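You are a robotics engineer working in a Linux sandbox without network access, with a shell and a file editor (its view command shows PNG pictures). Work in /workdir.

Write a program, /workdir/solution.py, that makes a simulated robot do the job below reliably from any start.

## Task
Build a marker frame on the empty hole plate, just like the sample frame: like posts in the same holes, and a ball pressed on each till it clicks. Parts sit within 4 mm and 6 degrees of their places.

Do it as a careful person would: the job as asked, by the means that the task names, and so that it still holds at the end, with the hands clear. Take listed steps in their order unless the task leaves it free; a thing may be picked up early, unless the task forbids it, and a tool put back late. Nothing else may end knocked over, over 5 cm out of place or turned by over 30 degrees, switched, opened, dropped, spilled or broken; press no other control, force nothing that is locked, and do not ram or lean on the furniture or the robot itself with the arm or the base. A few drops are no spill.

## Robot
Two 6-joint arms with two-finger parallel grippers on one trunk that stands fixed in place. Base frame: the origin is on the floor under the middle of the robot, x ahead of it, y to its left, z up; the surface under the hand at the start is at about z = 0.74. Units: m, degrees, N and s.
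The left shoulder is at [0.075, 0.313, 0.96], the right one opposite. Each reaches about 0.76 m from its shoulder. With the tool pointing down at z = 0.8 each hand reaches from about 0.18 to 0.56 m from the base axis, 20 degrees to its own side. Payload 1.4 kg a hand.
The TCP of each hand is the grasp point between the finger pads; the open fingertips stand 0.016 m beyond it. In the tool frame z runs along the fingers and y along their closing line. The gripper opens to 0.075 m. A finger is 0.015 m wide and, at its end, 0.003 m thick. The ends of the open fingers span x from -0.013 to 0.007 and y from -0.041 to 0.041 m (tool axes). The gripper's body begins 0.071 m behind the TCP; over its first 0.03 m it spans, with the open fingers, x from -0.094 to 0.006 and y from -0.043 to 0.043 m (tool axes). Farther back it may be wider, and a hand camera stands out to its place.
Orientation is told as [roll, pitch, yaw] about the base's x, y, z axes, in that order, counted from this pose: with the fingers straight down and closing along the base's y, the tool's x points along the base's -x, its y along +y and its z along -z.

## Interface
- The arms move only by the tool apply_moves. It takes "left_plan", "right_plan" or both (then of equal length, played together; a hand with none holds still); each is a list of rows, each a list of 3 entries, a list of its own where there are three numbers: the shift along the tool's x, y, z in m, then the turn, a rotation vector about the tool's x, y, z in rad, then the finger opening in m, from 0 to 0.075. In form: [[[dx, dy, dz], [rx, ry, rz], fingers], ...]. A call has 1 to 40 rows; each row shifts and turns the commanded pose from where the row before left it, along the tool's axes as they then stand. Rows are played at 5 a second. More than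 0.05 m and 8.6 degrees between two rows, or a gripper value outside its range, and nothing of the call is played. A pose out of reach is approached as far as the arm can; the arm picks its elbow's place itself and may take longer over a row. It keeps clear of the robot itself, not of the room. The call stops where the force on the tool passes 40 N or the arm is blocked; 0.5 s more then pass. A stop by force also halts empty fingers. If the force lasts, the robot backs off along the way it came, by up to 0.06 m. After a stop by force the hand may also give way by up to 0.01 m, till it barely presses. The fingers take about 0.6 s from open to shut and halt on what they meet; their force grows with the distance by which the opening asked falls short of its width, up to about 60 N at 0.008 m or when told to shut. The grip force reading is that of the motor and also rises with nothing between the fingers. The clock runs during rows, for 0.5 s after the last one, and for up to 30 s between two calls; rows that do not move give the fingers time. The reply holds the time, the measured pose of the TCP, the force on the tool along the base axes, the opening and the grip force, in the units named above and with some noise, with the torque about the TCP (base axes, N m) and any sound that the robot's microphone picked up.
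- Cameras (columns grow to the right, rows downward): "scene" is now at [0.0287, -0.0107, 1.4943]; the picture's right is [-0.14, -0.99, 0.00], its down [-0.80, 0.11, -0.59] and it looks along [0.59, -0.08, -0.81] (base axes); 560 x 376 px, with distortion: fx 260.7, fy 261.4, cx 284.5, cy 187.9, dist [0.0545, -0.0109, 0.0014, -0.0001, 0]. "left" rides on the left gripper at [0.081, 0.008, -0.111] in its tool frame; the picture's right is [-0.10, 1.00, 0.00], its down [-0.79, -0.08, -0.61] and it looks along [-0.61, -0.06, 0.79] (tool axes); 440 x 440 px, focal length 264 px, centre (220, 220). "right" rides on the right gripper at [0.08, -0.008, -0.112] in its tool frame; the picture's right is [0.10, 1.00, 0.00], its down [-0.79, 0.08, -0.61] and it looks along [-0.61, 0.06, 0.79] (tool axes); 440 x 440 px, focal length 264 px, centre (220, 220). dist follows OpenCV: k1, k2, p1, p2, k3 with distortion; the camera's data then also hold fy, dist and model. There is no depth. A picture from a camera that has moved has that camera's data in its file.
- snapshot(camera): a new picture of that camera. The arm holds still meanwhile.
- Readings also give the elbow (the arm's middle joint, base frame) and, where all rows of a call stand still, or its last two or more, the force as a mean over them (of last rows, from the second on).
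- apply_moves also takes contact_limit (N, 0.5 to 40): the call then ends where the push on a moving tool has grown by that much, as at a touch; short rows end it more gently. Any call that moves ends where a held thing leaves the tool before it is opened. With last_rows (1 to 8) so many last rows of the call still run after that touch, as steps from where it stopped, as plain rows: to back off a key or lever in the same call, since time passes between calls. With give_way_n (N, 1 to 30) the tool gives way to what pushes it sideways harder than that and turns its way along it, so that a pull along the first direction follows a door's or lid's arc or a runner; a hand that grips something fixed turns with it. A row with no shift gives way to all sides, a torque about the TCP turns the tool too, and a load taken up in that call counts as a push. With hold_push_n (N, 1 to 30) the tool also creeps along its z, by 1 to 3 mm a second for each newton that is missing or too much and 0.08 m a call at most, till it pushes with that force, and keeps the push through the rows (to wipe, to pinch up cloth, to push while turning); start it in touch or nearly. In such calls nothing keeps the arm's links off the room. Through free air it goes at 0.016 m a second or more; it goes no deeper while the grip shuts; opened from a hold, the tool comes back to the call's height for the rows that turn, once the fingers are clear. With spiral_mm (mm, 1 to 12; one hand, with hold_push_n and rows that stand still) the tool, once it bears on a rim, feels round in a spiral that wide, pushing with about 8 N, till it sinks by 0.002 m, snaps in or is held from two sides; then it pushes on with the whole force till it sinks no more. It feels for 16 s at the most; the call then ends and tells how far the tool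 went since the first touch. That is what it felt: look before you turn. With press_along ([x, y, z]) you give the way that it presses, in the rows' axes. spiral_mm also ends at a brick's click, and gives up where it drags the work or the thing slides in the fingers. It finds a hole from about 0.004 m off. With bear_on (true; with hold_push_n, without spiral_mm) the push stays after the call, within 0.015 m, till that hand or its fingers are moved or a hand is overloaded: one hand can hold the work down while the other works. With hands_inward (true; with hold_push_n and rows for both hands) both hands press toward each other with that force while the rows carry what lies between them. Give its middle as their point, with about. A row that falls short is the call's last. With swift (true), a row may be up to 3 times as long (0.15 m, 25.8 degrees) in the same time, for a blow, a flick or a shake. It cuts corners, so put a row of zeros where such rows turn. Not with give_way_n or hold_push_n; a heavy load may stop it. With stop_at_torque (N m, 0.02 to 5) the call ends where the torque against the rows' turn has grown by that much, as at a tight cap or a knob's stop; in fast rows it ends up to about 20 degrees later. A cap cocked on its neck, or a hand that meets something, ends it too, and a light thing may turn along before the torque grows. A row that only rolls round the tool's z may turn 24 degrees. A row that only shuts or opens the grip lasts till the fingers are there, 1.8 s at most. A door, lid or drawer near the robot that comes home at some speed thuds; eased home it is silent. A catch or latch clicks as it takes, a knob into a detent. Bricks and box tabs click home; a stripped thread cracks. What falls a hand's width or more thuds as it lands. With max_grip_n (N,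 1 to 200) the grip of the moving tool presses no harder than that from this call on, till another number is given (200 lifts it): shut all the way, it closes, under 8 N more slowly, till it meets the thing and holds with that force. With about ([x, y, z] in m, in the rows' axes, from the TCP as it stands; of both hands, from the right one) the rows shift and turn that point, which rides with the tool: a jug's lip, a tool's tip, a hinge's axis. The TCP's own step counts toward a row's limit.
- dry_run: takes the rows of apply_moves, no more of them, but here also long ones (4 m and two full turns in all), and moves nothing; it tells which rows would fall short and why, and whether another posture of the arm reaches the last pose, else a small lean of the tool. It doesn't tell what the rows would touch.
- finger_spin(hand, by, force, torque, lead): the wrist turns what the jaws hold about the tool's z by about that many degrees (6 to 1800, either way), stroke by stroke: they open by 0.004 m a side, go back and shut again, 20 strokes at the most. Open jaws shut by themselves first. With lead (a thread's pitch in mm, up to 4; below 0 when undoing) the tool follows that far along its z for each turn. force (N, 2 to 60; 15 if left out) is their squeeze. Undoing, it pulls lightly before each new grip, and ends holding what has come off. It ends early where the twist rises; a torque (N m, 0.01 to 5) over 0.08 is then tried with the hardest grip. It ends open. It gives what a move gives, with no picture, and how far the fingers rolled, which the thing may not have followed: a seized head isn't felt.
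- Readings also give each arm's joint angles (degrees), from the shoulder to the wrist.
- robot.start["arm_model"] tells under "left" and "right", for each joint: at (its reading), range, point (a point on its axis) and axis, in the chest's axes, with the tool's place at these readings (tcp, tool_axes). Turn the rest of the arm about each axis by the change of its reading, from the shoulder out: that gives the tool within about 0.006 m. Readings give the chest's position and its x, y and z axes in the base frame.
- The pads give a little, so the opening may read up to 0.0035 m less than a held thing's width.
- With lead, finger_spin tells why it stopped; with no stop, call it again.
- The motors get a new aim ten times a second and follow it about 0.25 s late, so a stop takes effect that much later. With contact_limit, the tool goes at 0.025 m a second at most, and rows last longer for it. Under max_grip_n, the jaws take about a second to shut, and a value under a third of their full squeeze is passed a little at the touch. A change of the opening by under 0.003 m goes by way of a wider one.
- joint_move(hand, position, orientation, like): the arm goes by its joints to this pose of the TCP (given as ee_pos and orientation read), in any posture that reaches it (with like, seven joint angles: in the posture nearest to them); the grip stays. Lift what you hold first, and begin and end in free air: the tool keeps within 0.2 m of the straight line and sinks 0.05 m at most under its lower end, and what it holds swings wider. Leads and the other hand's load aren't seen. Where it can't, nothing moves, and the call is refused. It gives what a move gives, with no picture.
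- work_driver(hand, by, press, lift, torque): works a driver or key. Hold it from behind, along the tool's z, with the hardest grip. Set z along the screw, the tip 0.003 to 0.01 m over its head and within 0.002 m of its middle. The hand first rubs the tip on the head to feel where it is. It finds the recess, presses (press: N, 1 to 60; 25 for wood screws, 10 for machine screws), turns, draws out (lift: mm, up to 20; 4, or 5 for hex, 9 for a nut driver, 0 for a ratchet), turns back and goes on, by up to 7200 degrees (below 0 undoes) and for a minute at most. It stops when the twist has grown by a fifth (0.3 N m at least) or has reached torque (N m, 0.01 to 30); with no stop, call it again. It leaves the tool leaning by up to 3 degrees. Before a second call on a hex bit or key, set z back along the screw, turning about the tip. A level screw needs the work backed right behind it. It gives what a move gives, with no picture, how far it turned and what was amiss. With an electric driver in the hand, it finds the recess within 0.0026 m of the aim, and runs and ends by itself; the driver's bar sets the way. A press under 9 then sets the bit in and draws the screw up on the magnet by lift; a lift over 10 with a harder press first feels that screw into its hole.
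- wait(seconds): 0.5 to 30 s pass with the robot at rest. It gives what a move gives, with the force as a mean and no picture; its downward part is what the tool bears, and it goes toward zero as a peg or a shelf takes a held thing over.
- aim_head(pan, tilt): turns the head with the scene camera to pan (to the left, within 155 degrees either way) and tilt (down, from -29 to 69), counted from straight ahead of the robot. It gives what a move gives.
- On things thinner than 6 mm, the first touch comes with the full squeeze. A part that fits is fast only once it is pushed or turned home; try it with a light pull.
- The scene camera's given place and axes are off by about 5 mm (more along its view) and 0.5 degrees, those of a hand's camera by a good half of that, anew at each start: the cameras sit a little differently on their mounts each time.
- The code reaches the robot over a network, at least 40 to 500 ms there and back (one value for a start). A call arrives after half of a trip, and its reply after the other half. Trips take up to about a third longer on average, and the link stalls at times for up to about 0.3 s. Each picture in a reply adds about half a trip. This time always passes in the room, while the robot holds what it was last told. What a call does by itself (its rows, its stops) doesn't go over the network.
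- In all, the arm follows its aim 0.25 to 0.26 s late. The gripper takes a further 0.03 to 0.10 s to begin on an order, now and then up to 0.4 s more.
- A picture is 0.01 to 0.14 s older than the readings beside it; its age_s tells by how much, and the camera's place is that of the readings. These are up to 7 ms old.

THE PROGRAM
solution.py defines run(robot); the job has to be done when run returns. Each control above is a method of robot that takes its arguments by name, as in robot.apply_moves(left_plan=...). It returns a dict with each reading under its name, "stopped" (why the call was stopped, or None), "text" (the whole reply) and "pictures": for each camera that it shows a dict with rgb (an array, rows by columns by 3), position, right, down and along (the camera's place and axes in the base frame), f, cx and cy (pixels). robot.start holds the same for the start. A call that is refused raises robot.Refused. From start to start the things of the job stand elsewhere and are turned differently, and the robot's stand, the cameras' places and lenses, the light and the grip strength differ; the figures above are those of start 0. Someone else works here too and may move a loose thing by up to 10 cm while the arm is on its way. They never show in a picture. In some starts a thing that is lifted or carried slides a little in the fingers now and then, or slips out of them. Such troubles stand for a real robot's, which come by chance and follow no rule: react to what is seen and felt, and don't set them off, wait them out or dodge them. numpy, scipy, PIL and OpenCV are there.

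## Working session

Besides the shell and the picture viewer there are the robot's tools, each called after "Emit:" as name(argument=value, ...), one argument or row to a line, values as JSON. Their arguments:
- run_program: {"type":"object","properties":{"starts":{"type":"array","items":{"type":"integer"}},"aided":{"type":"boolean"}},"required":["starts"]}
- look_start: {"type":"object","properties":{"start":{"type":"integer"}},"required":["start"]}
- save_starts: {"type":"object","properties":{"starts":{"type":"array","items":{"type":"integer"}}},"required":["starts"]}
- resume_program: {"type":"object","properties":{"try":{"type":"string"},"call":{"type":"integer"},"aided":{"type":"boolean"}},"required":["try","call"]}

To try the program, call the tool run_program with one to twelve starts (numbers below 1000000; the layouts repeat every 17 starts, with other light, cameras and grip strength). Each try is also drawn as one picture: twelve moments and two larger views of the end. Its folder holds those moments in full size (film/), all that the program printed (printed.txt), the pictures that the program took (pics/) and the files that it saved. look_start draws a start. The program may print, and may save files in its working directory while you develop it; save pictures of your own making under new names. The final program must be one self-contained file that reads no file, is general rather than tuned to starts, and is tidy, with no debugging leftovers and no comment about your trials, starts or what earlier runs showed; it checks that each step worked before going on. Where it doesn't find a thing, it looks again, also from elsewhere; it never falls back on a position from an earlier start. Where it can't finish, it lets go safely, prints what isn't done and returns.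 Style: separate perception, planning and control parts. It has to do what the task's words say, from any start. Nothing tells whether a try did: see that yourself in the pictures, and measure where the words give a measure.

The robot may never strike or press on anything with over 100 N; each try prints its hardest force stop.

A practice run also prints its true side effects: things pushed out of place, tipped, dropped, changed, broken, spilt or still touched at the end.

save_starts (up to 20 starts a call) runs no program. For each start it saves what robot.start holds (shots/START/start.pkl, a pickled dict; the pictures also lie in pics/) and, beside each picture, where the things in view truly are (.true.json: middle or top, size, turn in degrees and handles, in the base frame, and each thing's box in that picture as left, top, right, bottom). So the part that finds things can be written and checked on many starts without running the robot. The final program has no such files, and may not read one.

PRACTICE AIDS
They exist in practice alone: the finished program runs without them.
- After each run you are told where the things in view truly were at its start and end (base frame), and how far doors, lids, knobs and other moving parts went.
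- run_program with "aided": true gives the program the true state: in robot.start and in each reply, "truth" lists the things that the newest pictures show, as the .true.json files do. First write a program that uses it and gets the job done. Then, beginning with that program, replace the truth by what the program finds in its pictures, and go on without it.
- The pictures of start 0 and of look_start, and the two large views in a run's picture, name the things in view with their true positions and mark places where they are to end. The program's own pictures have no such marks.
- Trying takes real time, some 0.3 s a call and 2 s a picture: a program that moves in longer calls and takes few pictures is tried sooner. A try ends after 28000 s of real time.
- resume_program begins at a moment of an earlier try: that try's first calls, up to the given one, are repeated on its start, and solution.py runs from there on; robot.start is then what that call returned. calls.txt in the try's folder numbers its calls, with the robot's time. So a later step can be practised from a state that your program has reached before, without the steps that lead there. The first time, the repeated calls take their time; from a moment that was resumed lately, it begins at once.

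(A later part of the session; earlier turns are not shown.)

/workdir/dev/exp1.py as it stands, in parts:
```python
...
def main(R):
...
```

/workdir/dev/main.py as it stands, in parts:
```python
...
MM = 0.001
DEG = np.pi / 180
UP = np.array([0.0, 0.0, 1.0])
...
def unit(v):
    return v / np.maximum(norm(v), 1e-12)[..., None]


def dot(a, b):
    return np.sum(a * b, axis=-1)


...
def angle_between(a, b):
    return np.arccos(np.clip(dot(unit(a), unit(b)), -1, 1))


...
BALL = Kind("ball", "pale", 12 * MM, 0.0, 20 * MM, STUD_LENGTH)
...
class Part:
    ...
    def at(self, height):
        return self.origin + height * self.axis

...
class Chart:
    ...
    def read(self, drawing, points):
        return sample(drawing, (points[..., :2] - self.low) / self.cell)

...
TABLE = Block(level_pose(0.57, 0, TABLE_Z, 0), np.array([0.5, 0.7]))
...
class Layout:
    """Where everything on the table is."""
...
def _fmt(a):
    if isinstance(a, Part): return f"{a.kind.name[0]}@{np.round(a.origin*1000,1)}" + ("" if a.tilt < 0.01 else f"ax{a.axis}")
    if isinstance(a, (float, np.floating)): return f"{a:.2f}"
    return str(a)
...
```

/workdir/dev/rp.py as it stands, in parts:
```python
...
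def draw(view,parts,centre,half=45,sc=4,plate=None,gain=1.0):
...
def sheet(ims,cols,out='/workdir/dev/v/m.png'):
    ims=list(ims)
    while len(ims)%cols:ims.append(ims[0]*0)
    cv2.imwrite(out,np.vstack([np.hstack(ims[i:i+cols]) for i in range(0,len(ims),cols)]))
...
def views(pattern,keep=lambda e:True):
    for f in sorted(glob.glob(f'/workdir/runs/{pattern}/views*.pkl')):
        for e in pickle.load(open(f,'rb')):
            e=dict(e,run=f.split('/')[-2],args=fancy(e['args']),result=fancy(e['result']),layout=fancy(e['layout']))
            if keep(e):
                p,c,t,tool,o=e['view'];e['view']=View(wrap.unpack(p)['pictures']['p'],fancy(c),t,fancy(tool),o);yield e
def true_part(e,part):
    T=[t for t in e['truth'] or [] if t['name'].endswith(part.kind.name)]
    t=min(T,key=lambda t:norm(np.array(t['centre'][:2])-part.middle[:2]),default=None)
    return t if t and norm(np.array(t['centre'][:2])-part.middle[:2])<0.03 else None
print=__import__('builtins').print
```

View /workdir/dev/v/m.png

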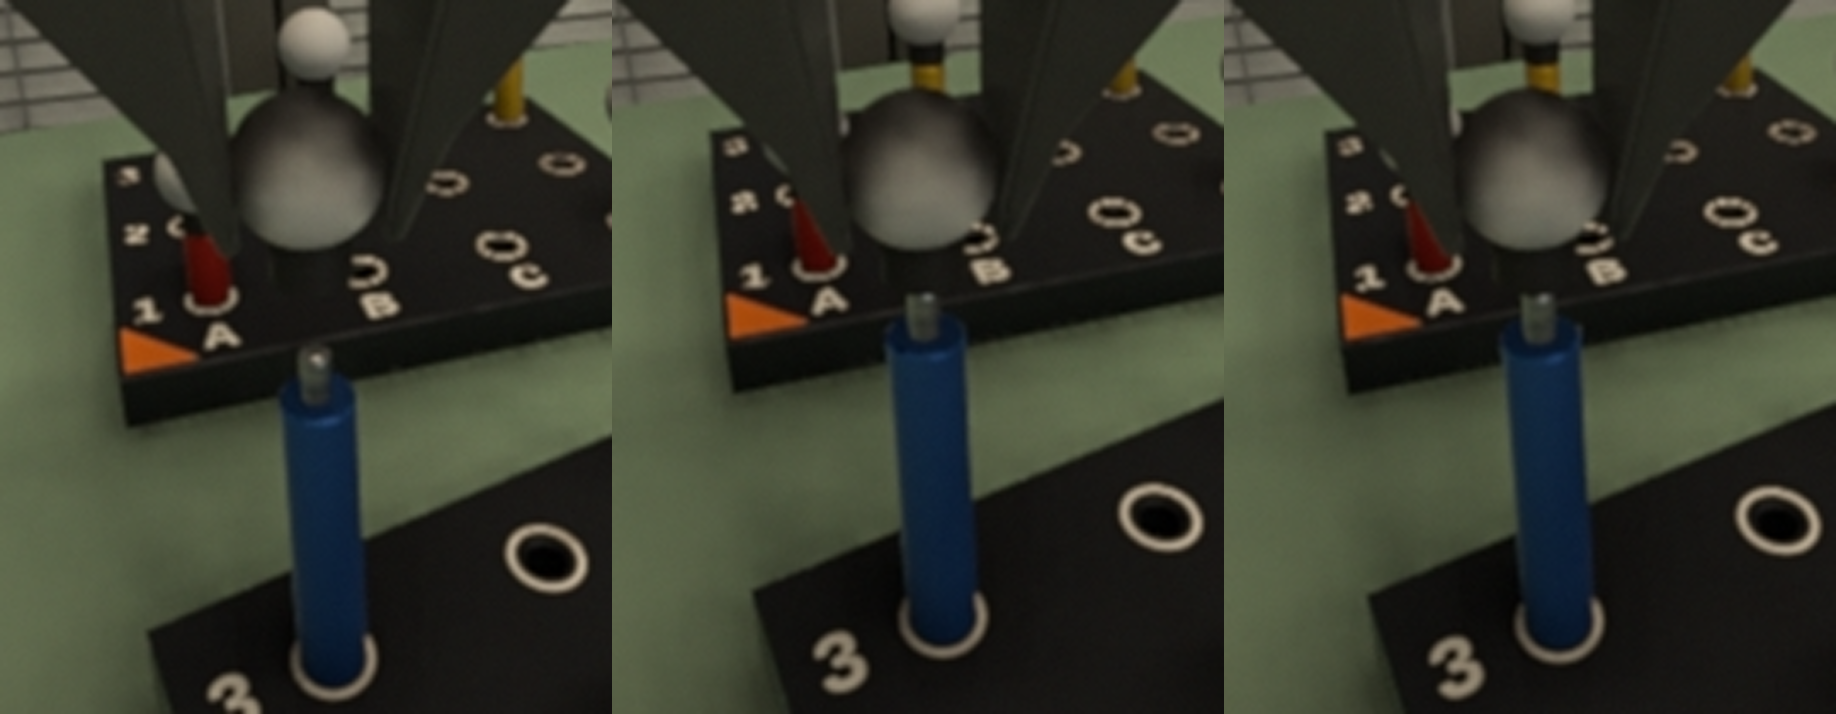

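```bash
cd /workdir; cat dev/harvest.py | head -60; cat dev/rp.py
```

```text
"""Replay runs with the code that they used; keep the views of chosen perception calls in runs/X/views.pkl."""
import sys,glob,importlib.util,pickle,io,contextlib,numpy as np,cv2
sys.path.insert(0,'/workdir/dev');import wrap
cv2.setNumThreads(1)
def plain(x):
    n=type(x).__name__
    if n=='Pose':return ('Pose',x.rot,x.pos)
    if n=='Part':return ('Part',x.kind.name,x.origin,x.axis)
    if n=='Slot':return ('Slot',x.kind.name,x.hole,x.post.name)
    if n=='Layout':return ('Layout',*[plain(getattr(x,f)) for f in ('plate','sample','slots','filled','loose','holders','clutter')])
    if isinstance(x,(tuple,list,frozenset)):return [plain(y) for y in x]
    return x
def harvest(run):
    run=sorted(glob.glob(f'/workdir/runs/{run}'))[0]
    spec=importlib.util.spec_from_file_location('used',run+'/main_used.py');M=importlib.util.module_from_spec(spec);sys.modules['used']=M;spec.loader.exec_module(M)
    R=M.REC[0]=wrap.Rec(None,run);M.OUT[0]=open('/dev/null','w');out=[];S=[None]
    init=M.Scout.__init__
    def i2(s,*a):init(s,*a);S[0]=s
    M.Scout.__init__=i2
    vinit=M.View.__init__
    def v2(s,picture,camera,table,tool=None,opening=None):
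        vinit(s,picture,camera,table,tool,opening);s.src=(wrap.pack({'pictures':{'p':picture}}),plain(camera),table,plain(tool),opening)
    M.View.__init__=v2
    depth=[0]
    def hook(name):
        f=getattr(M,name)
        def g(view,*a,**k):
            depth[0]+=1
            try:r=f(view,*a,**k)
            finally:depth[0]-=1
            if not depth[0]:out.append(dict(n=R.n,name=name,view=view.src,args=[plain(x) for x in a if type(x).__name__ in('Part','Pose','int')],result=plain(r) if name!='track_plate' else None,truth=R.truth,layout=plain(S[0].layout),caller=sys._getframe(1).f_code.co_name))
            return r
        setattr(M,name,g)
    for n in ('study_part','measure_resting','fit_part','find_loose_parts','refit_held','find_post'):
        if hasattr(M,n):hook(n)
    with contextlib.redirect_stdout(io.StringIO()):
        try:M.run(R)
        except wrap.End as e:sys.stderr.write(f'{run} {e}\n')
    for i in range(0,len(out),100):pickle.dump(out[i:i+100],open(run+'/views%02d.pkl'%(i//100),'wb'))
    return len(out)
if __name__=='__main__':
    from multiprocessing import Pool
    with Pool(2,maxtasksperchild=1) as p:print(p.map(harvest,sys.argv[1:],1))
"""Replay a run offline with current code, collecting views and fits."""
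import sys,glob,io,contextlib;sys.path.insert(0,'/workdir/dev')
import main,wrap
from main import *
np.set_printoptions(precision=2,suppress=True,linewidth=200)
def rundir(r): return sorted(glob.glob(f'/workdir/runs/{r}*'))[0]
def draw(view,parts,centre,half=45,sc=4,plate=None,gain=1.0):
    c=view.project(centre).round().astype(int)
    M=np.array([[-sc,0,(half+c[0])*sc],[0,-sc,(half+c[1])*sc]],float)
    if view.tool is None: M=np.array([[sc,0,(half-c[0])*sc],[0,sc,(half-c[1])*sc]],float)
    im=cv2.warpAffine(np.clip(view.rgb[...,::-1]*150*gain,0,255).astype(np.uint8),M,(2*half*sc,)*2,flags=cv2.INTER_CUBIC)
    def pts(P,col):
        for u in view.project(P)@M[:,:2].T+M[:,2]: cv2.circle(im,tuple(int(x) for x in np.clip(u*16,-1e6,1e6)),16,col,-1,cv2.LINE_AA,4)
    for p,col in zip(parts,[(0,255,0),(255,0,255),(255,255,0)]*9):
        for piece in outline(view.eye,p,dot(view.eye-p.origin,p.axis)): pts(piece[1],col)
        if p.kind is not BALL: pts(arc(p.tip,4*MM,*across(p.axis),np.arange(12)*30*DEG)[0],col)
    if plate is not None: pts(plate.place((HOLES[:,None]+heading(np.arange(12)*30*DEG)*RING_RADIUS).reshape(-1,3)),(0,0,255))
    return im
def sheet(ims,cols,out='/workdir/dev/v/m.png'):
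    ims=list(ims)
    while len(ims)%cols:ims.append(ims[0]*0)
    cv2.imwrite(out,np.vstack([np.hstack(ims[i:i+cols]) for i in range(0,len(ims),cols)]))
import pickle
KIND={k.name:k for k in POSTS+(BALL,)}
def fancy(x):
    if isinstance(x,tuple) and x and isinstance(x[0],str):
        if x[0]=='Pose':return Pose(*x[1:])
        if x[0]=='Part':return Part(KIND[x[1]],*x[2:])
        if x[0]=='Slot':return Slot(KIND[x[1]],x[2],KIND[x[3]])
        if x[0]=='Layout':
            a=[fancy(y) for y in x[1:]];return Layout(a[0],a[1],tuple(a[2]),frozenset(a[3]),*map(tuple,a[4:]))
    return [fancy(y) for y in x] if isinstance(x,list) else x
def views(pattern,keep=lambda e:True):
    for f in sorted(glob.glob(f'/workdir/runs/{pattern}/views*.pkl')):
        for e in pickle.load(open(f,'rb')):
            e=dict(e,run=f.split('/')[-2],args=fancy(e['args']),result=fancy(e['result']),layout=fancy(e['layout']))
            if keep(e):
                p,c,t,tool,o=e['view'];e['view']=View(wrap.unpack(p)['pictures']['p'],fancy(c),t,fancy(tool),o);yield e
def true_part(e,part):
    T=[t for t in e['truth'] or [] if t['name'].endswith(part.kind.name)]
    t=min(T,key=lambda t:norm(np.array(t['centre'][:2])-part.middle[:2]),default=None)
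    return t if t and norm(np.array(t['centre'][:2])-part.middle[:2])<0.03 else None
print=__import__('builtins').print
```

```bash
cd /workdir; python3 - <<'E'
s=open('dev/rp.py').read()
s=s.replace("return Layout(a[0],a[1],tuple(a[2])","return Layout(TABLE,a[0],a[1],tuple(a[2])")
open('dev/rp.py','w').write(s)
E
time python3 dev/harvest.py 025_start45 025_start39 025_start49 025_start43; cat > dev/r20.py <<'E'
from rp import *
run=sys.argv[1];ns=list(map(int,sys.argv[2].split(',')));ims=[];E={}
for e in views(run,lambda e:e['n'] in ns and e['name'] in('refit_held','find_post')): E.setdefault(e['n'],{}).setdefault(e['name'],e)
for n,d in E.items():
    e=d['refit_held'];P=[x['result'] for x in d.values() if x['result'] is not None]+[e['args'][0]]
    ims.append(draw(e['view'],P[:2],e['args'][0].at(-0.012),50,5,gain=1.6));print(n,[main._fmt(p) for p in P],true_part(e,P[-1]))
sheet(ims,min(4,len(ims)))
E
python3 dev/r20.py 025_start45 362,366,370,421
```

```text
[208, 161, 146, 184]
362 ['b@[598.7 166.  874.9]ax[-0.01 -0.01  1.  ]', 'l@[601.7 165.4 759.8]', 'b@[600.5 165.5 874.6]'] {'name': 'marker ball', 'centre': [0.6, 0.164, 0.87], 'size': [0.024, 0.024, 0.032], 'yaw': -69.0, 'tilt': 0, 'foot_top_z': [0.854, 0.886]}
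366 ['b@[602.8 164.4 862.7]ax[-0.02 -0.    1.  ]', 'l@[601.6 164.9 759.9]', 'b@[604.2 164.3 861.8]ax[-0.02  0.    1.  ]'] {'name': 'marker ball', 'centre': [0.604, 0.163, 0.858], 'size': [0.024, 0.024, 0.032], 'yaw': -69.0, 'tilt': 1, 'foot_top_z': [0.842, 0.874]}
370 ['b@[602.  163.8 849.9]', 'l@[599.8 164.7 758. ]ax[ 0.06 -0.01  1.  ]', 'b@[603.8 163.1 848.7]'] {'name': 'marker ball', 'centre': [0.605, 0.163, 0.847], 'size': [0.024, 0.024, 0.032], 'yaw': -69.0, 'tilt': 0, 'foot_top_z': [0.831, 0.863]}
421 ['b@[609.7 162.8 847.4]ax[-0.01 -0.    1.  ]', 'l@[600.  165.2 758. ]ax[ 0.06 -0.01  1.  ]', 'b@[605.1 164.  848.6]'] {'name': 'marker ball', 'centre': [0.606, 0.163, 0.847], 'size': [0.024, 0.024, 0.032], 'yaw': -69.0, 'tilt': 0, 'foot_top_z': [0.831, 0.863]}
real	2m58.672s
user	5m9.063s
sys	0m2.893s
```

View /workdir/dev/v/m.png

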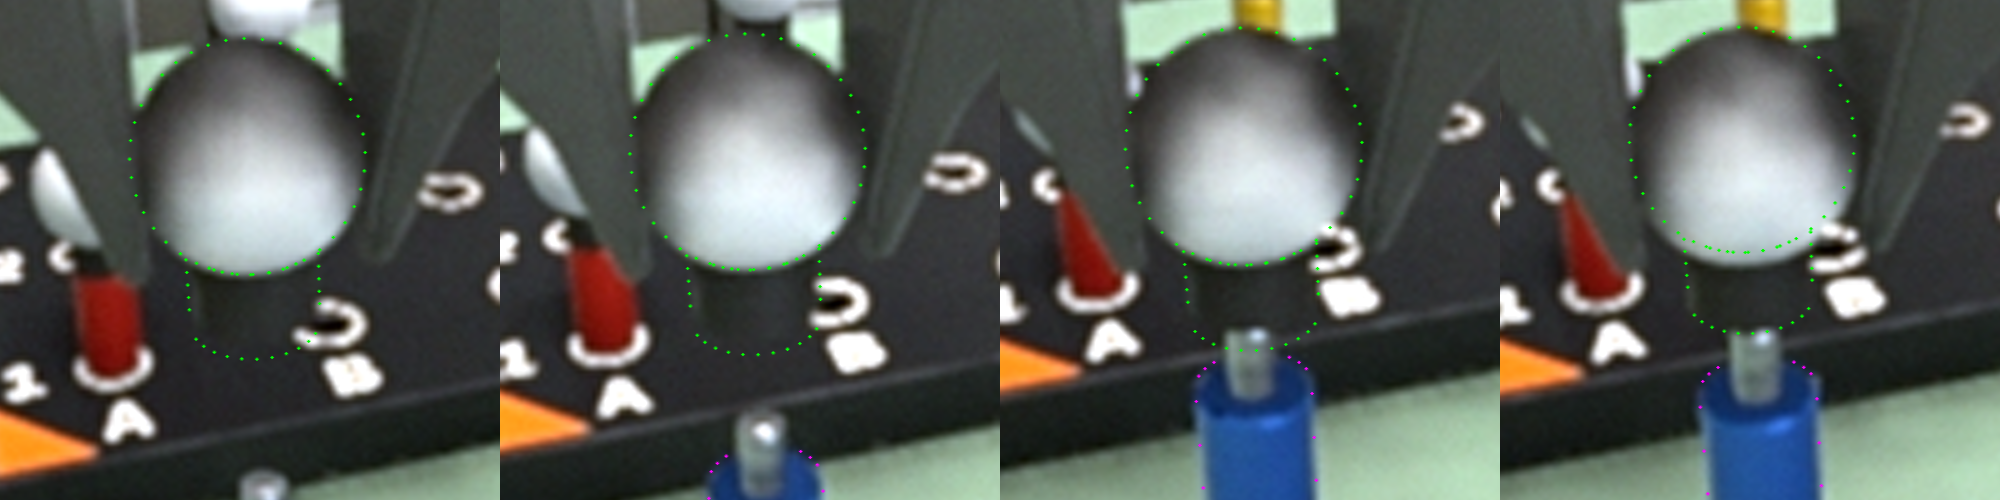

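```bash
cd /workdir; ls runs/*/views00.pkl | cut -d/ -f2 | tr '\n' ' '; cat > dev/t_bias.py <<'E'
from rp import *
import collections
E={};rows=collections.defaultdict(list)
for e in views(sys.argv[1],lambda e:e['name'] in('refit_held','find_post') and e['args'][0].kind is BALL or e['name']=='find_post'):
    k=(e['run'],e['n']);E.setdefault(k,{}).setdefault(e['name'],e)
    d=E[k]
    if len(d)==2 and e['name']=='find_post':
        del E[k]
        h,p=d['refit_held'],d['find_post']
        if h['result'] is None or p['result'] is None:continue
        v=h['view'];g=h['args'][0];f=h['result'];ray=unit(f.tip-v.eye);tip=v.eye+ray*dot(g.tip-v.eye,ray);ball=g.origin+tip-g.tip
        post=p['result'];seat=p['args'][0];tb=true_part(h,f);tp=true_part(p,seat)
        if not tb or not tp or tp['tilt']>0:continue
        top=post.at(post.kind.body);top0=seat.at(post.kind.body)
        if ball[2]-top[2]<0.031 or ball[2]-top[2]>0.046:continue
        fw=unit(ray*[1,1,0]);B=np.array([fw,np.cross(UP,fw),UP])
        true=np.array(tb['centre'])+4*MM*UP-(np.array(tp['centre'])+(post.kind.body/2+3*MM)*UP)
        rows[(e['run'],str(np.round(seat.origin[:2],2)),post.kind.name[0])].append(np.r_[B@(ball-top0-true),B@(f.origin-top0-true),(B@(top-top0))[:2],angle_between(ray,-UP)/DEG*MM]*1000)
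A=[]
for k,r in rows.items(): m=np.mean(r,0);A.append(m);print(k,len(r),m)
A=np.array(A);print('mean',A.mean(0));print('sd  ',A.std(0))
E
python3 dev/t_bias.py '02[15]*' | tail -45
```

```text
018_start2 019_start17 019_start18 019_start20 019_start22 019_start23 019_start24 019_start25 019_start26 019_start27 019_start29 019_start32 021_start18 021_start24 025_start39 025_start43 025_start45 025_start49 ('021_start18', '[ 0.4  -0.14]', 's') 2 [-1.28 -0.1  -0.41 -4.77 -0.11  3.93  0.77  0.02 39.48]
('021_start18', '[ 0.41 -0.07]', 'm') 2 [-0.92 -0.22 -0.55 -5.88 -0.17  5.37  0.41 -0.28 39.3 ]
('021_start18', '[0.46 0.03]', 'm') 2 [ 0.39 -0.41  0.82  3.87 -0.41 -1.47 -0.79 -0.   58.23]
('021_start18', '[ 0.52 -0.05]', 's') 2 [-0.63 -0.1   0.89  2.42 -0.03 -0.56 -0.69 -0.28 65.93]
('021_start18', '[ 0.42 -0.  ]', 'l') 2 [-1.05 -0.36 -0.6  -2.98 -0.36  1.59  0.34 -0.01 39.2 ]
('021_start18', '[ 0.34 -0.06]', 'l') 2 [-1.18 -0.08 -0.63 -3.36 -0.15  2.26  0.26  0.01 39.33]
('021_start24', '[ 0.35 -0.03]', 'm') 2 [-1.64 -0.68  0.4  -4.6  -0.68  3.48  0.33 -0.11 43.75]
('021_start24', '[0.45 0.02]', 'm') 2 [-1.18 -0.45  0.03 -2.78 -0.46  1.25  0.2  -0.14 53.26]
('021_start24', '[0.35 0.07]', 's') 2 [ 0.05 -0.35 -0.44 -2.1  -0.36  2.28  0.15 -0.13 35.65]
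('021_start24', '[ 0.4  -0.03]', 'l') 2 [-0.19 -0.43 -1.35 -3.66 -0.42  1.23  0.22 -0.22 53.02]
('021_start24', '[ 0.5  -0.03]', 'l') 1 [ 0.97  0.06  0.84  1.86 -0.02  0.19 -1.09 -0.15 58.12]
('021_start24', '[ 0.5  -0.02]', 'l') 2 [ 0.53 -0.35  0.31  1.57 -0.42 -0.45 -1.09 -0.14 58.4 ]
('025_start39', '[0.59 0.06]', 'l') 3 [ 1.17  0.2  -1.48 -4.27  0.2   0.17  0.89 -0.1  72.43]
('025_start39', '[0.54 0.11]', 'm') 2 [-0.71 -0.87 -0.7  -3.23 -0.81  1.51  0.1  -0.18 49.01]
('025_start39', '[0.58 0.16]', 'l') 4 [-2.8   1.07 -2.49 -0.6   1.07 -4.39 -0.59 -0.05 53.59]
('025_start39', '[0.6  0.01]', 'm') 2 [ 0.34 -0.17 -1.26 -4.66 -0.24  0.67 -0.85 -0.13 69.05]
('025_start39', '[0.48 0.16]', 's') 2 [-0.17  0.04  0.54  1.77  0.07 -0.43 -0.89 -0.18 65.96]
('025_start39', '[0.5  0.01]', 's') 3 [-0.91  0.71 -0.2  -3.3   0.72  1.56  0.3   0.09 53.51]
('025_start43', '[0.49 0.13]', 'l') 2 [-0.34 -0.2  -0.51 -2.9  -0.17  2.23  0.09 -0.06 44.1 ]
('025_start43', '[0.39 0.13]', 'l') 8 [ 1.2   0.77 -0.21  3.01  0.7  -1.63 -0.83  0.19 54.68]
('025_start43', '[0.39 0.03]', 's') 2 [-0.06  0.33 -0.16 -3.43  0.33  3.65  0.62  0.11 40.4 ]
('025_start43', '[0.54 0.03]', 's') 2 [-0.45 -0.16  0.68  1.26 -0.1  -0.36 -0.64  0.1  61.51]
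('025_start43', '[0.43 0.09]', 'm') 2 [-0.83 -0.2   0.4  -2.68 -0.21  2.58 -0.07 -0.22 35.49]
('025_start43', '[0.54 0.14]', 'm') 1 [-1.53  0.01 -0.55 -3.58  0.05  0.71 -1.82 -0.66 58.36]
('025_start43', '[0.54 0.13]', 'm') 1 [-2.01 -0.66  0.19 -4.27 -0.44  1.52 -1.56 -0.32 58.86]
('025_start45', '[0.62 0.02]', 'm') 3 [ 1.3   0.08 -1.2  -2.37  0.05  0.02 -0.23 -0.17 71.61]
('025_start45', '[0.5  0.15]', 's') 3 [-0.72  0.07  0.13 -4.17  0.07  4.49  0.33 -0.11 38.18]
('025_start45', '[0.61 0.07]', 'l') 3 [ 1.   -0.66  0.22  3.22 -0.59 -0.93  0.57 -0.04 64.64]
('025_start45', '[0.56 0.11]', 'm') 3 [-0.02  0.06  0.54  1.84  0.04 -0.83  0.01 -0.11 56.01]
('025_start45', '[0.52 0.  ]', 's') 2 [-1.17  0.49 -1.16 -5.02  0.45  1.    0.14 -0.16 60.71]
('025_start45', '[0.6  0.17]', 'l') 7 [-2.    0.23 -0.2  -4.24  0.21  1.04  1.04 -0.09 59.18]
('025_start45', '[0.6  0.16]', 'l') 11 [-2.33  0.22  0.09 -3.8   0.14  1.07  0.94 -0.03 55.78]
('025_start49', '[0.58 0.07]', 's') 2 [ 0.21  0.18 -0.77 -1.26  0.24 -0.32 -0.71 -0.24 69.95]
('025_start49', '[0.53 0.16]', 'm') 2 [ 0.4   0.41  0.68  1.65  0.34 -0.37 -0.79 -0.08 54.18]
('025_start49', '[ 0.45 -0.01]', 's') 2 [-1.32  0.14 -0.19 -4.54  0.1   3.09  0.27  0.22 44.84]
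('025_start49', '[0.4  0.08]', 'l') 2 [ 0.2   0.25  0.28  1.43  0.31 -1.02 -0.6  -0.44 49.99]
('025_start49', '[0.47 0.06]', 'm') 2 [-0.34 -0.07 -1.17 -4.68 -0.22  0.92 -0.13  0.16 63.87]
('025_start49', '[0.49 0.13]', 'l') 2 [-1.02 -0.63 -0.99 -3.34 -0.61  2.18  0.3  -0.17 39.63]
mean [-0.5  -0.05 -0.27 -1.91 -0.05  0.98 -0.13 -0.11 53.4 ]
sd   [ 1.    0.42  0.76  2.81  0.4   1.89  0.69  0.17 10.71]
```

```bash
cd /workdir; ls; ls runs | tail -20; wc -l src/*.py; cat solution.py | head -30
```

```text
dev
pics
runs
shots
solution.py
src
start0
020_start0
021_start18
021_start20
021_start21
021_start23
021_start24
021_start27
021_start31
021_start32
022_start0
023_start0
024_start36
025_start24
025_start39
025_start41
025_start42
025_start43
025_start45
025_start48
025_start49
   255 src/p0_head.py
   141 src/p1_kin.py
   809 src/p2_see.py
   339 src/p3_plan.py
   185 src/p3b_choice.py
   224 src/p4_ctrl.py
   609 src/p5_job.py
  2562 total
import sys,shutil,importlib.util; sys.path.insert(0,'/workdir/dev')
import wrap
def run(robot):
    shutil.copy('/workdir/dev/main.py','main_used.py')
    import main
    R=main.REC[0]=wrap.Rec(robot); main.OUT[0]=open('notes.txt','w')
    try: main.run(R)
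    finally: R.save()
```

```bash
cd /workdir; cat src/p5_job.py
```

```text
# =============================================================================
# The job: keeping track of the table
# =============================================================================

HEAD_AIMS = ((0, 55), (15, 60), (-15, 60), (0, 45))


def same_place(first, second, shift, swing):
    return (norm(first.pos - second.pos) < shift
            and norm(turn_vector(first.rot @ second.rot.T)) < swing)


def same_part(first, second, shift):
    return first.kind is second.kind and norm((first.middle - second.middle)[:2]) < shift


class Scout:
    """Looks with the head and the hands, and keeps the layout up to date."""

    def __init__(self, robot):
        self.robot = robot
        self.calibration = Calibration()
        self.arms = {side: Arm(robot, name, self.calibration) for name, side in SIDES.items()}
        self.head_shift = np.zeros(3)
        self.layout, self.prepared = None, False
        self.studied = []    # loose parts as a hand's camera has seen them
        self.ghosts = []     # what the head takes for parts, though a hand's camera saw none

    def update(self, **changes):
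        self.layout = replace(self.layout, **changes)

    def park(self, arm):
        arm.travel(park_pose(arm.side), [TABLE, ROBOT_BODY] if self.layout is None else self.layout.blocks())
        arm.anchor()

    def head_view(self):
        picture = self.robot.snapshot(camera="scene")["pictures"]["scene"]
        return View(picture, camera_pose(picture).shifted(self.head_shift), table_colour(picture["rgb"]))

    def read_task(self):
        """Find the empty plate and the sample, and read the sample until two looks agree."""
        earlier = []
        for pan, tilt in HEAD_AIMS:
            self.robot.aim_head(pan=pan, tilt=tilt)
            for _ in range(2):
                view = self.head_view()
                plates = sorted(((plate, read_pattern(view, plate)) for plate in find_plates(view)),
                                key=lambda found: len(found[1]))
                if len(plates) < 2 or not plates[1][1]:
                    continue
                (plate, _), (model, pattern) = plates
                if pattern in earlier:
                    slots = tuple(Slot(kind, hole, post) for hole, post in pattern.items() for kind in (post, BALL))
                    self.layout = Layout(Block(*find_table(view)), plate, model, slots)
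                    self.calibration.place_plate(plate)
                    return
                earlier.append(pattern)
        raise Setback("the plate and the sample frame were not both found")

    def survey(self):
        """Take stock with the head camera.  Returns the plate as it shows there, or None."""
        view = self.head_view()
        found, seen = find_plates(view), [None, None]
        gaps = np.array([[norm(new.pos - old.pos) for new in found] for old in self.layout.plates])
        for old, new in zip(*linear_sum_assignment(gaps)):
            if gaps[old, new] < 0.15:
                seen[old] = found[new]
        plate, model = (new or old for new, old in zip(seen, self.layout.plates))
        holders = find_holders(view)
        holders += [old for old in self.layout.holders if all(norm(old.pos - new.pos) > 0.1 for new in holders)]
        self.update(plate=plate, sample=model, holders=tuple(holders[:2]), clutter=tuple(find_bulky_things(view)))
        self.note_loose(self.studied + [part for part in self.loose_parts(view)
                                        if not any(same_part(part, ghost, 6 * MM) for ghost in self.ghosts)])
        note(None, "survey", len(found), *self.layout.loose)  # dbg
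        self.update(plate=self.calibration.plate)
        return seen[0]

    def follow_plate(self):
        """Survey, and start afresh from there if the plate has been moved.  Returns whether it has."""
        seen = self.survey()
        if seen is None or same_place(seen, self.layout.plate, 7 * MM, 4 * DEG):
            return False
        note(None, "PLATE MOVED", (seen.pos - self.layout.plate.pos) / MM, (seen.yaw - self.layout.plate.yaw) / DEG)  # dbg
        self.calibration.place_plate(seen, 5 * MM)
        self.update(plate=self.calibration.plate)
        return True

    def loose_parts(self, view):
        layout = self.layout
        parts = find_loose_parts(view, layout.support, layout.mounted(), layout.plates, layout.clutter)
        return [part for part in parts if layout.on_table(part)]

    def note_loose(self, parts):
        """Keep these as the loose parts; of two at one place, the first."""
        kept = []
        for part in parts:
            if not any(same_part(part, other, 16 * MM) for other in kept):
                kept.append(part)
        self.update(loose=tuple(kept))

    def replace_part(self, old, new):
        """Forget a loose part, or learn of one, or both."""
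        self.studied = [part for part in (new, *self.studied) if part is not None and part is not old]
        self.note_loose(self.studied + [part for part in self.layout.loose if part is not old])

    def find_camera(self, arm):
        """Find how the hand's camera sits on its mount, from where it sees the fingertips."""
        shifts = []
        for yaw in (0, -20, -35, 15, -50):
            pose = Pose(tool_rotation(0.0, arm.side * yaw * DEG), np.array([0.3, 0.38 * arm.side, 0.9]))
            arm.travel(pose, self.layout.blocks(), FULL_OPENING)
            arm.look()
            arm.table = table_colour(arm.picture["rgb"])
            shift = camera_shift(arm.view())
            note(arm, "shift", None if shift is None else shift / MM)  # dbg
            if shift is not None:
                if any(norm(shift - other) < 1 * MM for other in shifts):
                    shifts = [shift]
                    break
                shifts.append(shift)
        if shifts:
            arm.camera = arm.given_camera.shifted(np.median(shifts, axis=0))

    def sight_plate(self, arm, least_rings, rough=False, learn=True):
        """Look at the plate and learn from it.  Returns it as this arm now sees it, or None.

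        A rough look is one of an arm that is hardly calibrated yet.
        """
        view, expected = arm.look(), self.layout.plate
        reach = (20 * MM + 0.15 * norm(view.eye - expected.pos)) if rough else 15 * MM
        sight = None if rough else track_plate(view, expected, least_rings)
        sight = sight or locate_plate(view, expected, max(least_rings, 4), reach)
        if sight is None:
            note(arm, "plate not seen")  # dbg
            return None
        note(arm, "plate", sight.rings, (sight.pose.pos - self.calibration.plate.pos) / MM, turn_vector(sight.pose.rot @ self.calibration.plate.rot.T) / DEG)  # dbg
        if learn:
            self.calibration.learn(arm.side, arm.q, view.tool, sight)
            self.update(plate=self.calibration.plate)
        return arm.pose @ view.tool.inverse() @ sight.pose

    def tour(self, arm, count):
        """Take the arm through postures from which it sees the plate, stopping at each."""
        for q in viewing_postures(arm.model, self.layout.plate, self.layout.blocks(), count):
            arm.travel(arm.model.pose(q), self.layout.blocks())
            yield
        self.park(arm)

    def calibrate(self, arm):
        """Learn the arm's errors from the plate; returns whether it was seen often enough."""
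        sights = 0
        for _ in self.tour(arm, 6):
            sights += self.sight_plate(arm, 6, rough=sights < 3) is not None
        return sights >= 4

    def prepare(self):
        """Read the task, then calibrate the arms on a plate that stays in its place meanwhile."""
        for arm in self.arms.values():
            self.park(arm)
        self.read_task()
        before = self.survey() or self.layout.plate
        for arm in self.arms.values():
            self.find_camera(arm)
            self.park(arm)
        waiting = list(self.arms.values())
        for _ in range(3):
            waiting = [arm for arm in waiting if not self.calibrate(arm)]
            after = self.survey() or before
            if same_place(before, after, 5 * MM, 3 * DEG) and same_place(self.layout.plate, after, 30 * MM, 4 * DEG):
                self.head_shift += self.layout.plate.pos - after.pos
                after = self.layout.plate
                if not waiting:
                    break
            else:
                waiting = waiting or list(self.arms.values())
                self.calibration.place_plate(after)
                self.update(plate=after)
            before = after
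        note(None, "head shift", self.head_shift / MM)  # dbg
        self.prepared = True

    def search(self):
        """Look for loose parts all over the table with the hands' cameras."""
        note(None, "SEARCH")  # dbg
        found = []
        for arm in self.arms.values():
            for pose in search_poses(arm.side):
                if in_range(arm.model.joints(pose)):
                    arm.travel(pose, self.layout.blocks(), FULL_OPENING)
                    found += self.loose_parts(arm.look())
            self.park(arm)
        found.sort(key=lambda part: not part.upright)
        self.note_loose(found + self.studied)
        self.studied, self.ghosts = list(self.layout.loose), []
        self.follow_plate()

    def inspect(self):
        """Look at the frame from several sides, and note which parts are in their places.

        A ball that is there but has not clicked counts as a loose one.
        """
        covers_seen = []
        for arm in self.arms.values():
            for _ in self.tour(arm, 2):
                plate = self.sight_plate(arm, 3)
                if plate is not None:
                    covers_seen.append([colour_cover(arm.view(), slot.on(plate)) for slot in self.layout.slots])
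        for slot, shares in zip(self.layout.slots, np.transpose(covers_seen)):
            shares, part = shares[~np.isnan(shares)], slot.on(self.layout.plate)
            note(None, "inspect", str(slot), shares)  # dbg
            if len(shares) and shares.max() < 0.3:
                self.update(filled=self.layout.filled - {slot})
            elif len(shares) and np.median(shares) > 0.55 and slot not in self.layout.filled:
                if slot.kind is BALL:
                    self.replace_part(None, replace(part, origin=part.at(4 * MM)))
                else:
                    self.fill(slot)

    def fill(self, slot):
        self.update(filled=self.layout.filled | {slot})
        for part in self.layout.loose:
            if same_part(part, slot.on(self.layout.plate), 10 * MM):
                self.replace_part(part, None)


# =============================================================================
# The job: handling one part
# =============================================================================

PAD = np.array([0, 0, 8]) * MM


class Fitter:
    """Takes parts, and mounts them or puts them down, with one arm."""

    def __init__(self, arm, scout):
        self.arm, self.scout = arm, scout

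    @property
    def layout(self):
        return self.scout.layout

    def study(self, move):
        """Look at the part from above the planned grip; returns the view and the part as it shows."""
        arm, layout = self.arm, self.layout
        arm.travel(move.stance.tool.shifted(LOOK_LIFT * UP), layout.blocks(), pick_opening(move.stance.grip) + 6 * MM)
        view = arm.look()
        found = study_part(view, move.part, layout.support, layout.mounted(), layout.plates)
        if found is None or norm(found.middle - move.part.middle) > 12 * MM:
            self.scout.ghosts.append(move.part)
        if found is None or not layout.on_table(found):
            self.scout.replace_part(move.part, None)
            raise Setback(f"the {move.part.kind.name} is not where it was")
        self.scout.replace_part(move.part, found)
        return view, found

    def pick(self, move):
        """Take the part.  Returns False if it turns out to lie otherwise than was planned for."""
        arm, grip, kind = self.arm, move.stance.grip, move.part.kind
        far_view, found = self.study(move)
        if angle_between(found.axis, move.part.axis) > 20 * DEG or norm(found.middle - move.part.middle) > 12 * MM:
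            return False

        goal = shifted_to(move.stance, found)
        arm.go_straight(goal.shifted(1 * MM * UP), pick_opening(grip))
        heights = (-2.5 * MM, 3 * MM) if found.upright else (-1 * MM, 2 * MM)
        self.scout.replace_part(found, None)
        for _ in range(4):
            view = arm.look()
            part, agreement = measure_resting(view, found)
            note(arm, "at", agreement, part, (pinpoint(far_view.eye, found.origin, view.eye, part.origin) - part.origin) / MM)  # dbg
            if agreement < 0.35:
                raise Setback(f"the {kind.name} has moved")
            part = replace(part, origin=pinpoint(far_view.eye, found.origin, view.eye, part.origin))
            place = goal.place(PAD) + part.middle - found.middle
            if arm.steer(PAD, place, heights, np.array([0, 0, 0, 2, 1.1, 0]) * MM):
                break
        if kind is BALL:
            ball = settle_ball(view, part, found.votes, self.layout.support, self.layout.plates)
            if ball.upright != found.upright:
                self.scout.replace_part(None, ball)
                arm.rise(45 * MM)
                return False
            part = replace(part, axis=ball.axis)
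        self.grasp(part)
        arm.errand = move.slot
        arm.rise(22 * MM, 6 * MM)
        return True

    def grasp(self, part):
        """Shut the fingers.  That squares a post, and brings a part to the middle between them."""
        arm, kind = self.arm, part.kind
        held = part.moved(arm.pose.inverse())
        note(arm, "gripping", held.origin / MM, held.axis)  # dbg
        held = Part(kind, held.origin * [1, 0, 1], unit(held.axis * [1, not part.upright and kind is BALL, 1]))
        arm.rest(0.0)
        note(arm, "gripped")  # dbg
        if not arm.holds(held):
            raise Setback(f"the fingers missed the {kind.name}")
        spare = arm.width + PAD_GIVE - 2 * kind.radius
        if spare > 2.5 * MM:
            held = replace(held, origin=held.origin + [0, np.sign(held.axis[Y]) * spare / 2, 0])
        arm.held = held

    def measure_held(self, tip_height=None):
        """Refit the held part in the last picture, keeping its tip's depth unless its height is given.

        Returns whether the part showed.
        """
        arm = self.arm
        view, guess = arm.view(), arm.held.moved(arm.pose)
        if not arm.holds(arm.held):
            raise Setback(f"the {guess.kind.name} has slipped out")
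        part = refit_held(view, guess)
        if part is None:
            return False
        ray = unit(part.tip - view.eye)
        if tip_height is None:
            tip = view.eye + ray * dot(guess.tip - view.eye, ray)
        else:
            tip = view.at_height(part.tip, tip_height)
        held = replace(guess, origin=guess.origin + tip - guess.tip).moved(arm.pose.inverse())
        note(arm, "held", (held.origin - arm.held.origin) / MM, "size cue z", (part.tip - tip)[Z] / MM, "view", angle_between(ray, -UP) / DEG)  # dbg
        arm.held = held
        return True

    def sight_slot(self, slot, lowered=False):
        """Look at the slot and the held part; returns the part as it would sit there."""
        plate = self.scout.sight_plate(self.arm, 2, learn=not lowered)
        if not self.measure_held() and not lowered:
            raise Setback(f"the {slot.kind.name} has slipped")
        if slot.kind is BALL:
            post = find_post(self.arm.view(), slot.base.on(plate or self.layout.plate), (0.3 if plate else 2) * MM)
            if post is not None:
                return Part(BALL, post.at(slot.post.body + BALL.below))
            if not lowered:
                raise Setback(f"the {slot.base} does not show")
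        if plate is None and not lowered:
            raise Setback("the plate is not where it was")
        return slot.on(plate or self.layout.plate)

    def offset(self, slot):
        """Look where the lowered part is, counted from its home."""
        home = self.sight_slot(slot, lowered=True).tip
        note(self.arm, "gap", (self.arm.pose.place(self.arm.held.tip) - home) / MM)  # dbg
        return self.arm.pose.place(self.arm.held.tip) - home

    def learn_length(self, slot, offset):
        """The part has landed on the rim, and that shows how far it truly sticks out of the fingers."""
        miss = slot.kind.stroke - offset[Z]
        note_truth(self.arm, slot)  # dbg
        if abs(miss) < 8 * MM:
            self.measure_held(self.arm.pose.place(self.arm.held.tip)[Z] + miss)

    def line_up(self, slot):
        """Bring the held part's tip over the hole or stud; returns where it has to enter."""
        arm, stroke = self.arm, slot.kind.stroke
        target = self.sight_slot(slot)
        arm.go_straight(nearest_pose(arm.held, target, arm.pose).shifted((stroke + 8 * MM) * UP), step=6 * MM)
        for _ in range(8):
            mouth = self.sight_slot(slot).tip + stroke * UP
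            if arm.steer(arm.held.tip, mouth, (3 * MM, 13 * MM), 0.8 * MM):
                break
        note_truth(arm, slot)  # dbg
        return mouth

    def enter(self, slot):
        """Line the held part up and lower it; returns whether it has gone in."""
        arm, kind = self.arm, slot.kind
        entered = kind.stroke - (1.7 * MM if kind is BALL else 3.5 * MM)
        mouth = self.line_up(slot)
        tip = arm.held.tip
        arm.dip(tip, arm.course(tip, mouth)[1][SHOULDER_JOINT] + 13 * MM, learn=False)
        note(arm, "dipped", (arm.pose.place(tip) - mouth) / MM)  # dbg
        offset = self.offset(slot)
        if offset[Z] >= entered:
            arm.push(tip, -5 * UP)
            note(arm, "pushed", 5, (arm.pose.place(tip) - mouth) / MM)  # dbg
            offset = self.offset(slot)
        if arm.clicked:
            return True
        if offset[Z] >= entered:
            self.learn_length(slot, offset)
            return False
        if norm(offset[:2]) > 5 * MM or (kind is BALL and offset[Z] < -1.5 * MM):
            raise Setback(f"the {slot} has gone past its place")
        return True

    def click_home(self, slot):
        """Push a ball that is on its stud, harder and harder, till it clicks."""
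        arm = self.arm
        start = arm.pose.place(arm.held.tip)
        for force in (9, 14, 18, 22, 26):
            if arm.clicked or norm(arm.pose.place(arm.held.tip) - start) > (8 + 0.5 * force) * MM:
                break
            arm.push(arm.held.tip, -force * UP)
            note(arm, "pushed", force, (arm.pose.place(arm.held.tip) - start) / MM)  # dbg
        return arm.clicked

    def press_home(self, slot):
        """Push an entered post down to its shoulder."""
        arm, home = self.arm, slot.on(self.layout.plate).tip
        arm.go_straight(arm.pose.shifted((home - arm.pose.place(arm.held.tip)) * UP), step=4 * MM, learn=False)
        for force in (4, 9):
            arm.push(arm.held.tip, -force * UP)
            note(arm, "pushed", force, (arm.pose.place(arm.held.tip) - home) / MM)  # dbg
            offset = self.offset(slot)
            if offset[Z] < 2.5 * MM:
                return True
        self.learn_length(slot, offset)
        return False

    def mount(self, move):
        """Put the held part in its slot, and keep hold of it."""
        arm, slot = self.arm, move.slot
        arm.clicked = False
        stance = mount_stance(arm.model, move.stance.grip, slot, self.layout)
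        if stance.cost >= IMPOSSIBLE:
            raise Setback(f"the {slot} is out of reach with this grip")
        goal = nearest_pose(arm.held, slot.on(self.layout.plate), stance.tool)
        arm.travel(goal.shifted((slot.kind.stroke + 24 * MM) * UP), self.layout.blocks())
        finish = self.click_home if slot.kind is BALL else self.press_home
        for _ in range(5):
            entered = self.enter(slot)
            if entered and finish(slot):
                note_truth(arm, slot)  # dbg
                arm.rest()
                return
            arm.rest()
            arm.rise(slot.kind.stroke + 8 * MM if entered else 12 * MM, 6 * MM)
        raise Setback(f"the {slot} does not go on")

    def finish(self, pull):
        """Let go of the mounted part, after shifting the plate by it if a pull is given."""
        arm, scout = self.arm, self.scout
        tip, arm.held = arm.held.tip, None
        if pull is not None:
            arm.drag(pull)
            scout.calibration.place_plate(self.layout.plate.shifted(pull), 5 * MM, 5 * DEG)
            scout.update(plate=scout.calibration.plate)
            arm.push(tip, -4 * UP)
        self.let_go()

    def set_down(self):
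        """Put the held part on a free spot of the table, from which it can go to a slot."""
        arm = self.arm
        stance = choose_spot(self.scout.calibration.models, arm.side, arm.held, self.layout, arm.errand)
        if stance is None:
            raise Setback(f"there is no spot for the {arm.held.kind.name}")
        part = arm.held.moved(stance.tool)
        note(arm, "SET DOWN", part, stance.cost)  # dbg
        arm.travel(stance.tool.shifted(20 * MM * UP), self.layout.blocks())
        arm.look()
        self.measure_held()
        for depth in np.arange(4, 20, 5) * MM:
            goal = nearest_pose(arm.held, part, arm.pose).shifted(-depth * UP)
            arm.go_straight(goal, step=3 * MM, learn=False)
            note(arm, "down", (arm.pose.place(arm.held.origin) - part.origin) / MM)  # dbg
            if (arm.pose.pos - goal.pos)[Z] > 2 * MM:
                break
        self.scout.replace_part(None, part)

    def put_away(self):
        """Set down what is held, if anything is, and let go of it in any case."""
        if self.arm.held is not None:
            try:
                self.set_down()
            finally:
                self.let_go()

    def let_go(self):
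        arm = self.arm
        arm.rest()
        arm.rest(arm.opening or min(arm.width + 22 * MM, FULL_OPENING))
        arm.held = None
        arm.rise(45 * MM)

    def back_off(self):
        """Get clear after a setback, keeping the part if the fingers still have it."""
        arm = self.arm
        if arm.held is not None and arm.holds(arm.held):
            arm.rest()
            arm.rise(40 * MM)
        elif norm(arm.pose.pos - park_pose(arm.side).pos) > 30 * MM:
            self.let_go()
        else:
            arm.held = None


# =============================================================================
# The job: the whole frame
# =============================================================================

MOST_MOVES = 45
DOUBTFUL_COST = 65


class Job:
    def __init__(self, robot):
        self.scout = Scout(robot)
        self.failures = (Setback, robot.Refused)
        self.troubles = []
        self.searched = False    # the hands have searched the table since the last part went on
        self.doubtful = False    # a failed step may have changed the frame
        self.plate_home = None   # where the plate stood before it was first pulled

    def next_move(self):
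        """Posts go first, then balls.  Where no part is found, the hands' cameras search."""
        for stage in (POSTS, [BALL]):
            while True:
                layout = self.scout.layout
                slots = [slot for slot in layout.missing
                         if slot.kind in stage and (slot.kind is not BALL or slot.base in layout.filled)]
                if not slots:
                    break
                pulled = 0.0 if self.plate_home is None else norm(layout.plate.pos - self.plate_home)
                pull = choose_pull(layout, LONGEST_PULL - pulled) if stage is POSTS else None
                handles = [slot for slot in slots if pull is not None and pulls_straight(layout, slot, pull)]
                move = choose_move(self.scout.calibration.models, layout, handles or slots, self.troubles)
                if move is not None and (move.cost < DOUBTFUL_COST or self.searched):
                    return move, pull if handles else None
                if self.searched:
                    break
                self.searched = True
                self.scout.search()
        return None, None

    def deliver(self, fitter, move):
        """Mount the held part, a second time if the plate was moved; returns whether it is on."""
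        arm = fitter.arm
        for _ in range(2):
            try:
                fitter.mount(move)
                return True
            except self.failures as setback:
                if arm.clicked and move.part.kind is BALL:
                    return True
                print(setback)
                fitter.back_off()
                self.scout.park(arm)
                if arm.held is None or not self.scout.follow_plate():
                    break
        self.troubles.append(Trouble(move.slot.on(fitter.layout.plate).origin, arm.side, move.stance.grip))
        self.doubtful = True
        return False

    def carry_out(self, move, pull):
        scout = self.scout
        fitter = Fitter(scout.arms[move.side], scout)
        taken = False
        try:
            taken = fitter.pick(move)
        finally:
            if not taken:
                self.troubles.append(Trouble(move.part.origin, move.side, move.stance.grip))
        if taken and move.direct and self.deliver(fitter, move):
            scout.fill(move.slot)
            self.searched = False
            if pull is not None and self.plate_home is None:
                self.plate_home = scout.layout.plate.pos
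            fitter.finish(pull)
        fitter.put_away()
        scout.park(fitter.arm)

    def free_hands(self):
        """Put down whatever is held, and take both hands away from the table."""
        for arm in self.scout.arms.values():
            fitter = Fitter(arm, self.scout)
            for step in (fitter.back_off, fitter.put_away, partial(self.scout.park, arm)):
                try:
                    step()
                except self.failures as setback:
                    print(setback)

    def step(self):
        """Do what is next; returns whether there was anything to do."""
        scout = self.scout
        if not scout.prepared:
            scout.prepare()
        scout.follow_plate()
        move, pull = (None, None) if self.doubtful else self.next_move()
        if move is not None:
            note(None, "MOVE", move.side, move.part, str(move.slot), tilt_of(move.stance.grip) / DEG, move.cost, move.direct, pull)  # dbg
            self.carry_out(move, pull)
            return True
        filled, doubtful, self.doubtful = scout.layout.filled, self.doubtful, False
        scout.inspect()
        return doubtful or scout.layout.filled != filled

    def work(self):
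        for _ in range(MOST_MOVES):
            try:
                if not self.step():
                    return
            except self.failures as setback:
                print(setback)
                self.free_hands()


def run(robot):
    job = Job(robot)
    job.work()
    layout = job.scout.layout
    if layout is None:
        print("Not done: the whole frame.")
    elif layout.missing:
        print("Not done: " + ", ".join(map(str, layout.missing)) + ".")
    else:
        print("The frame is complete.")
```

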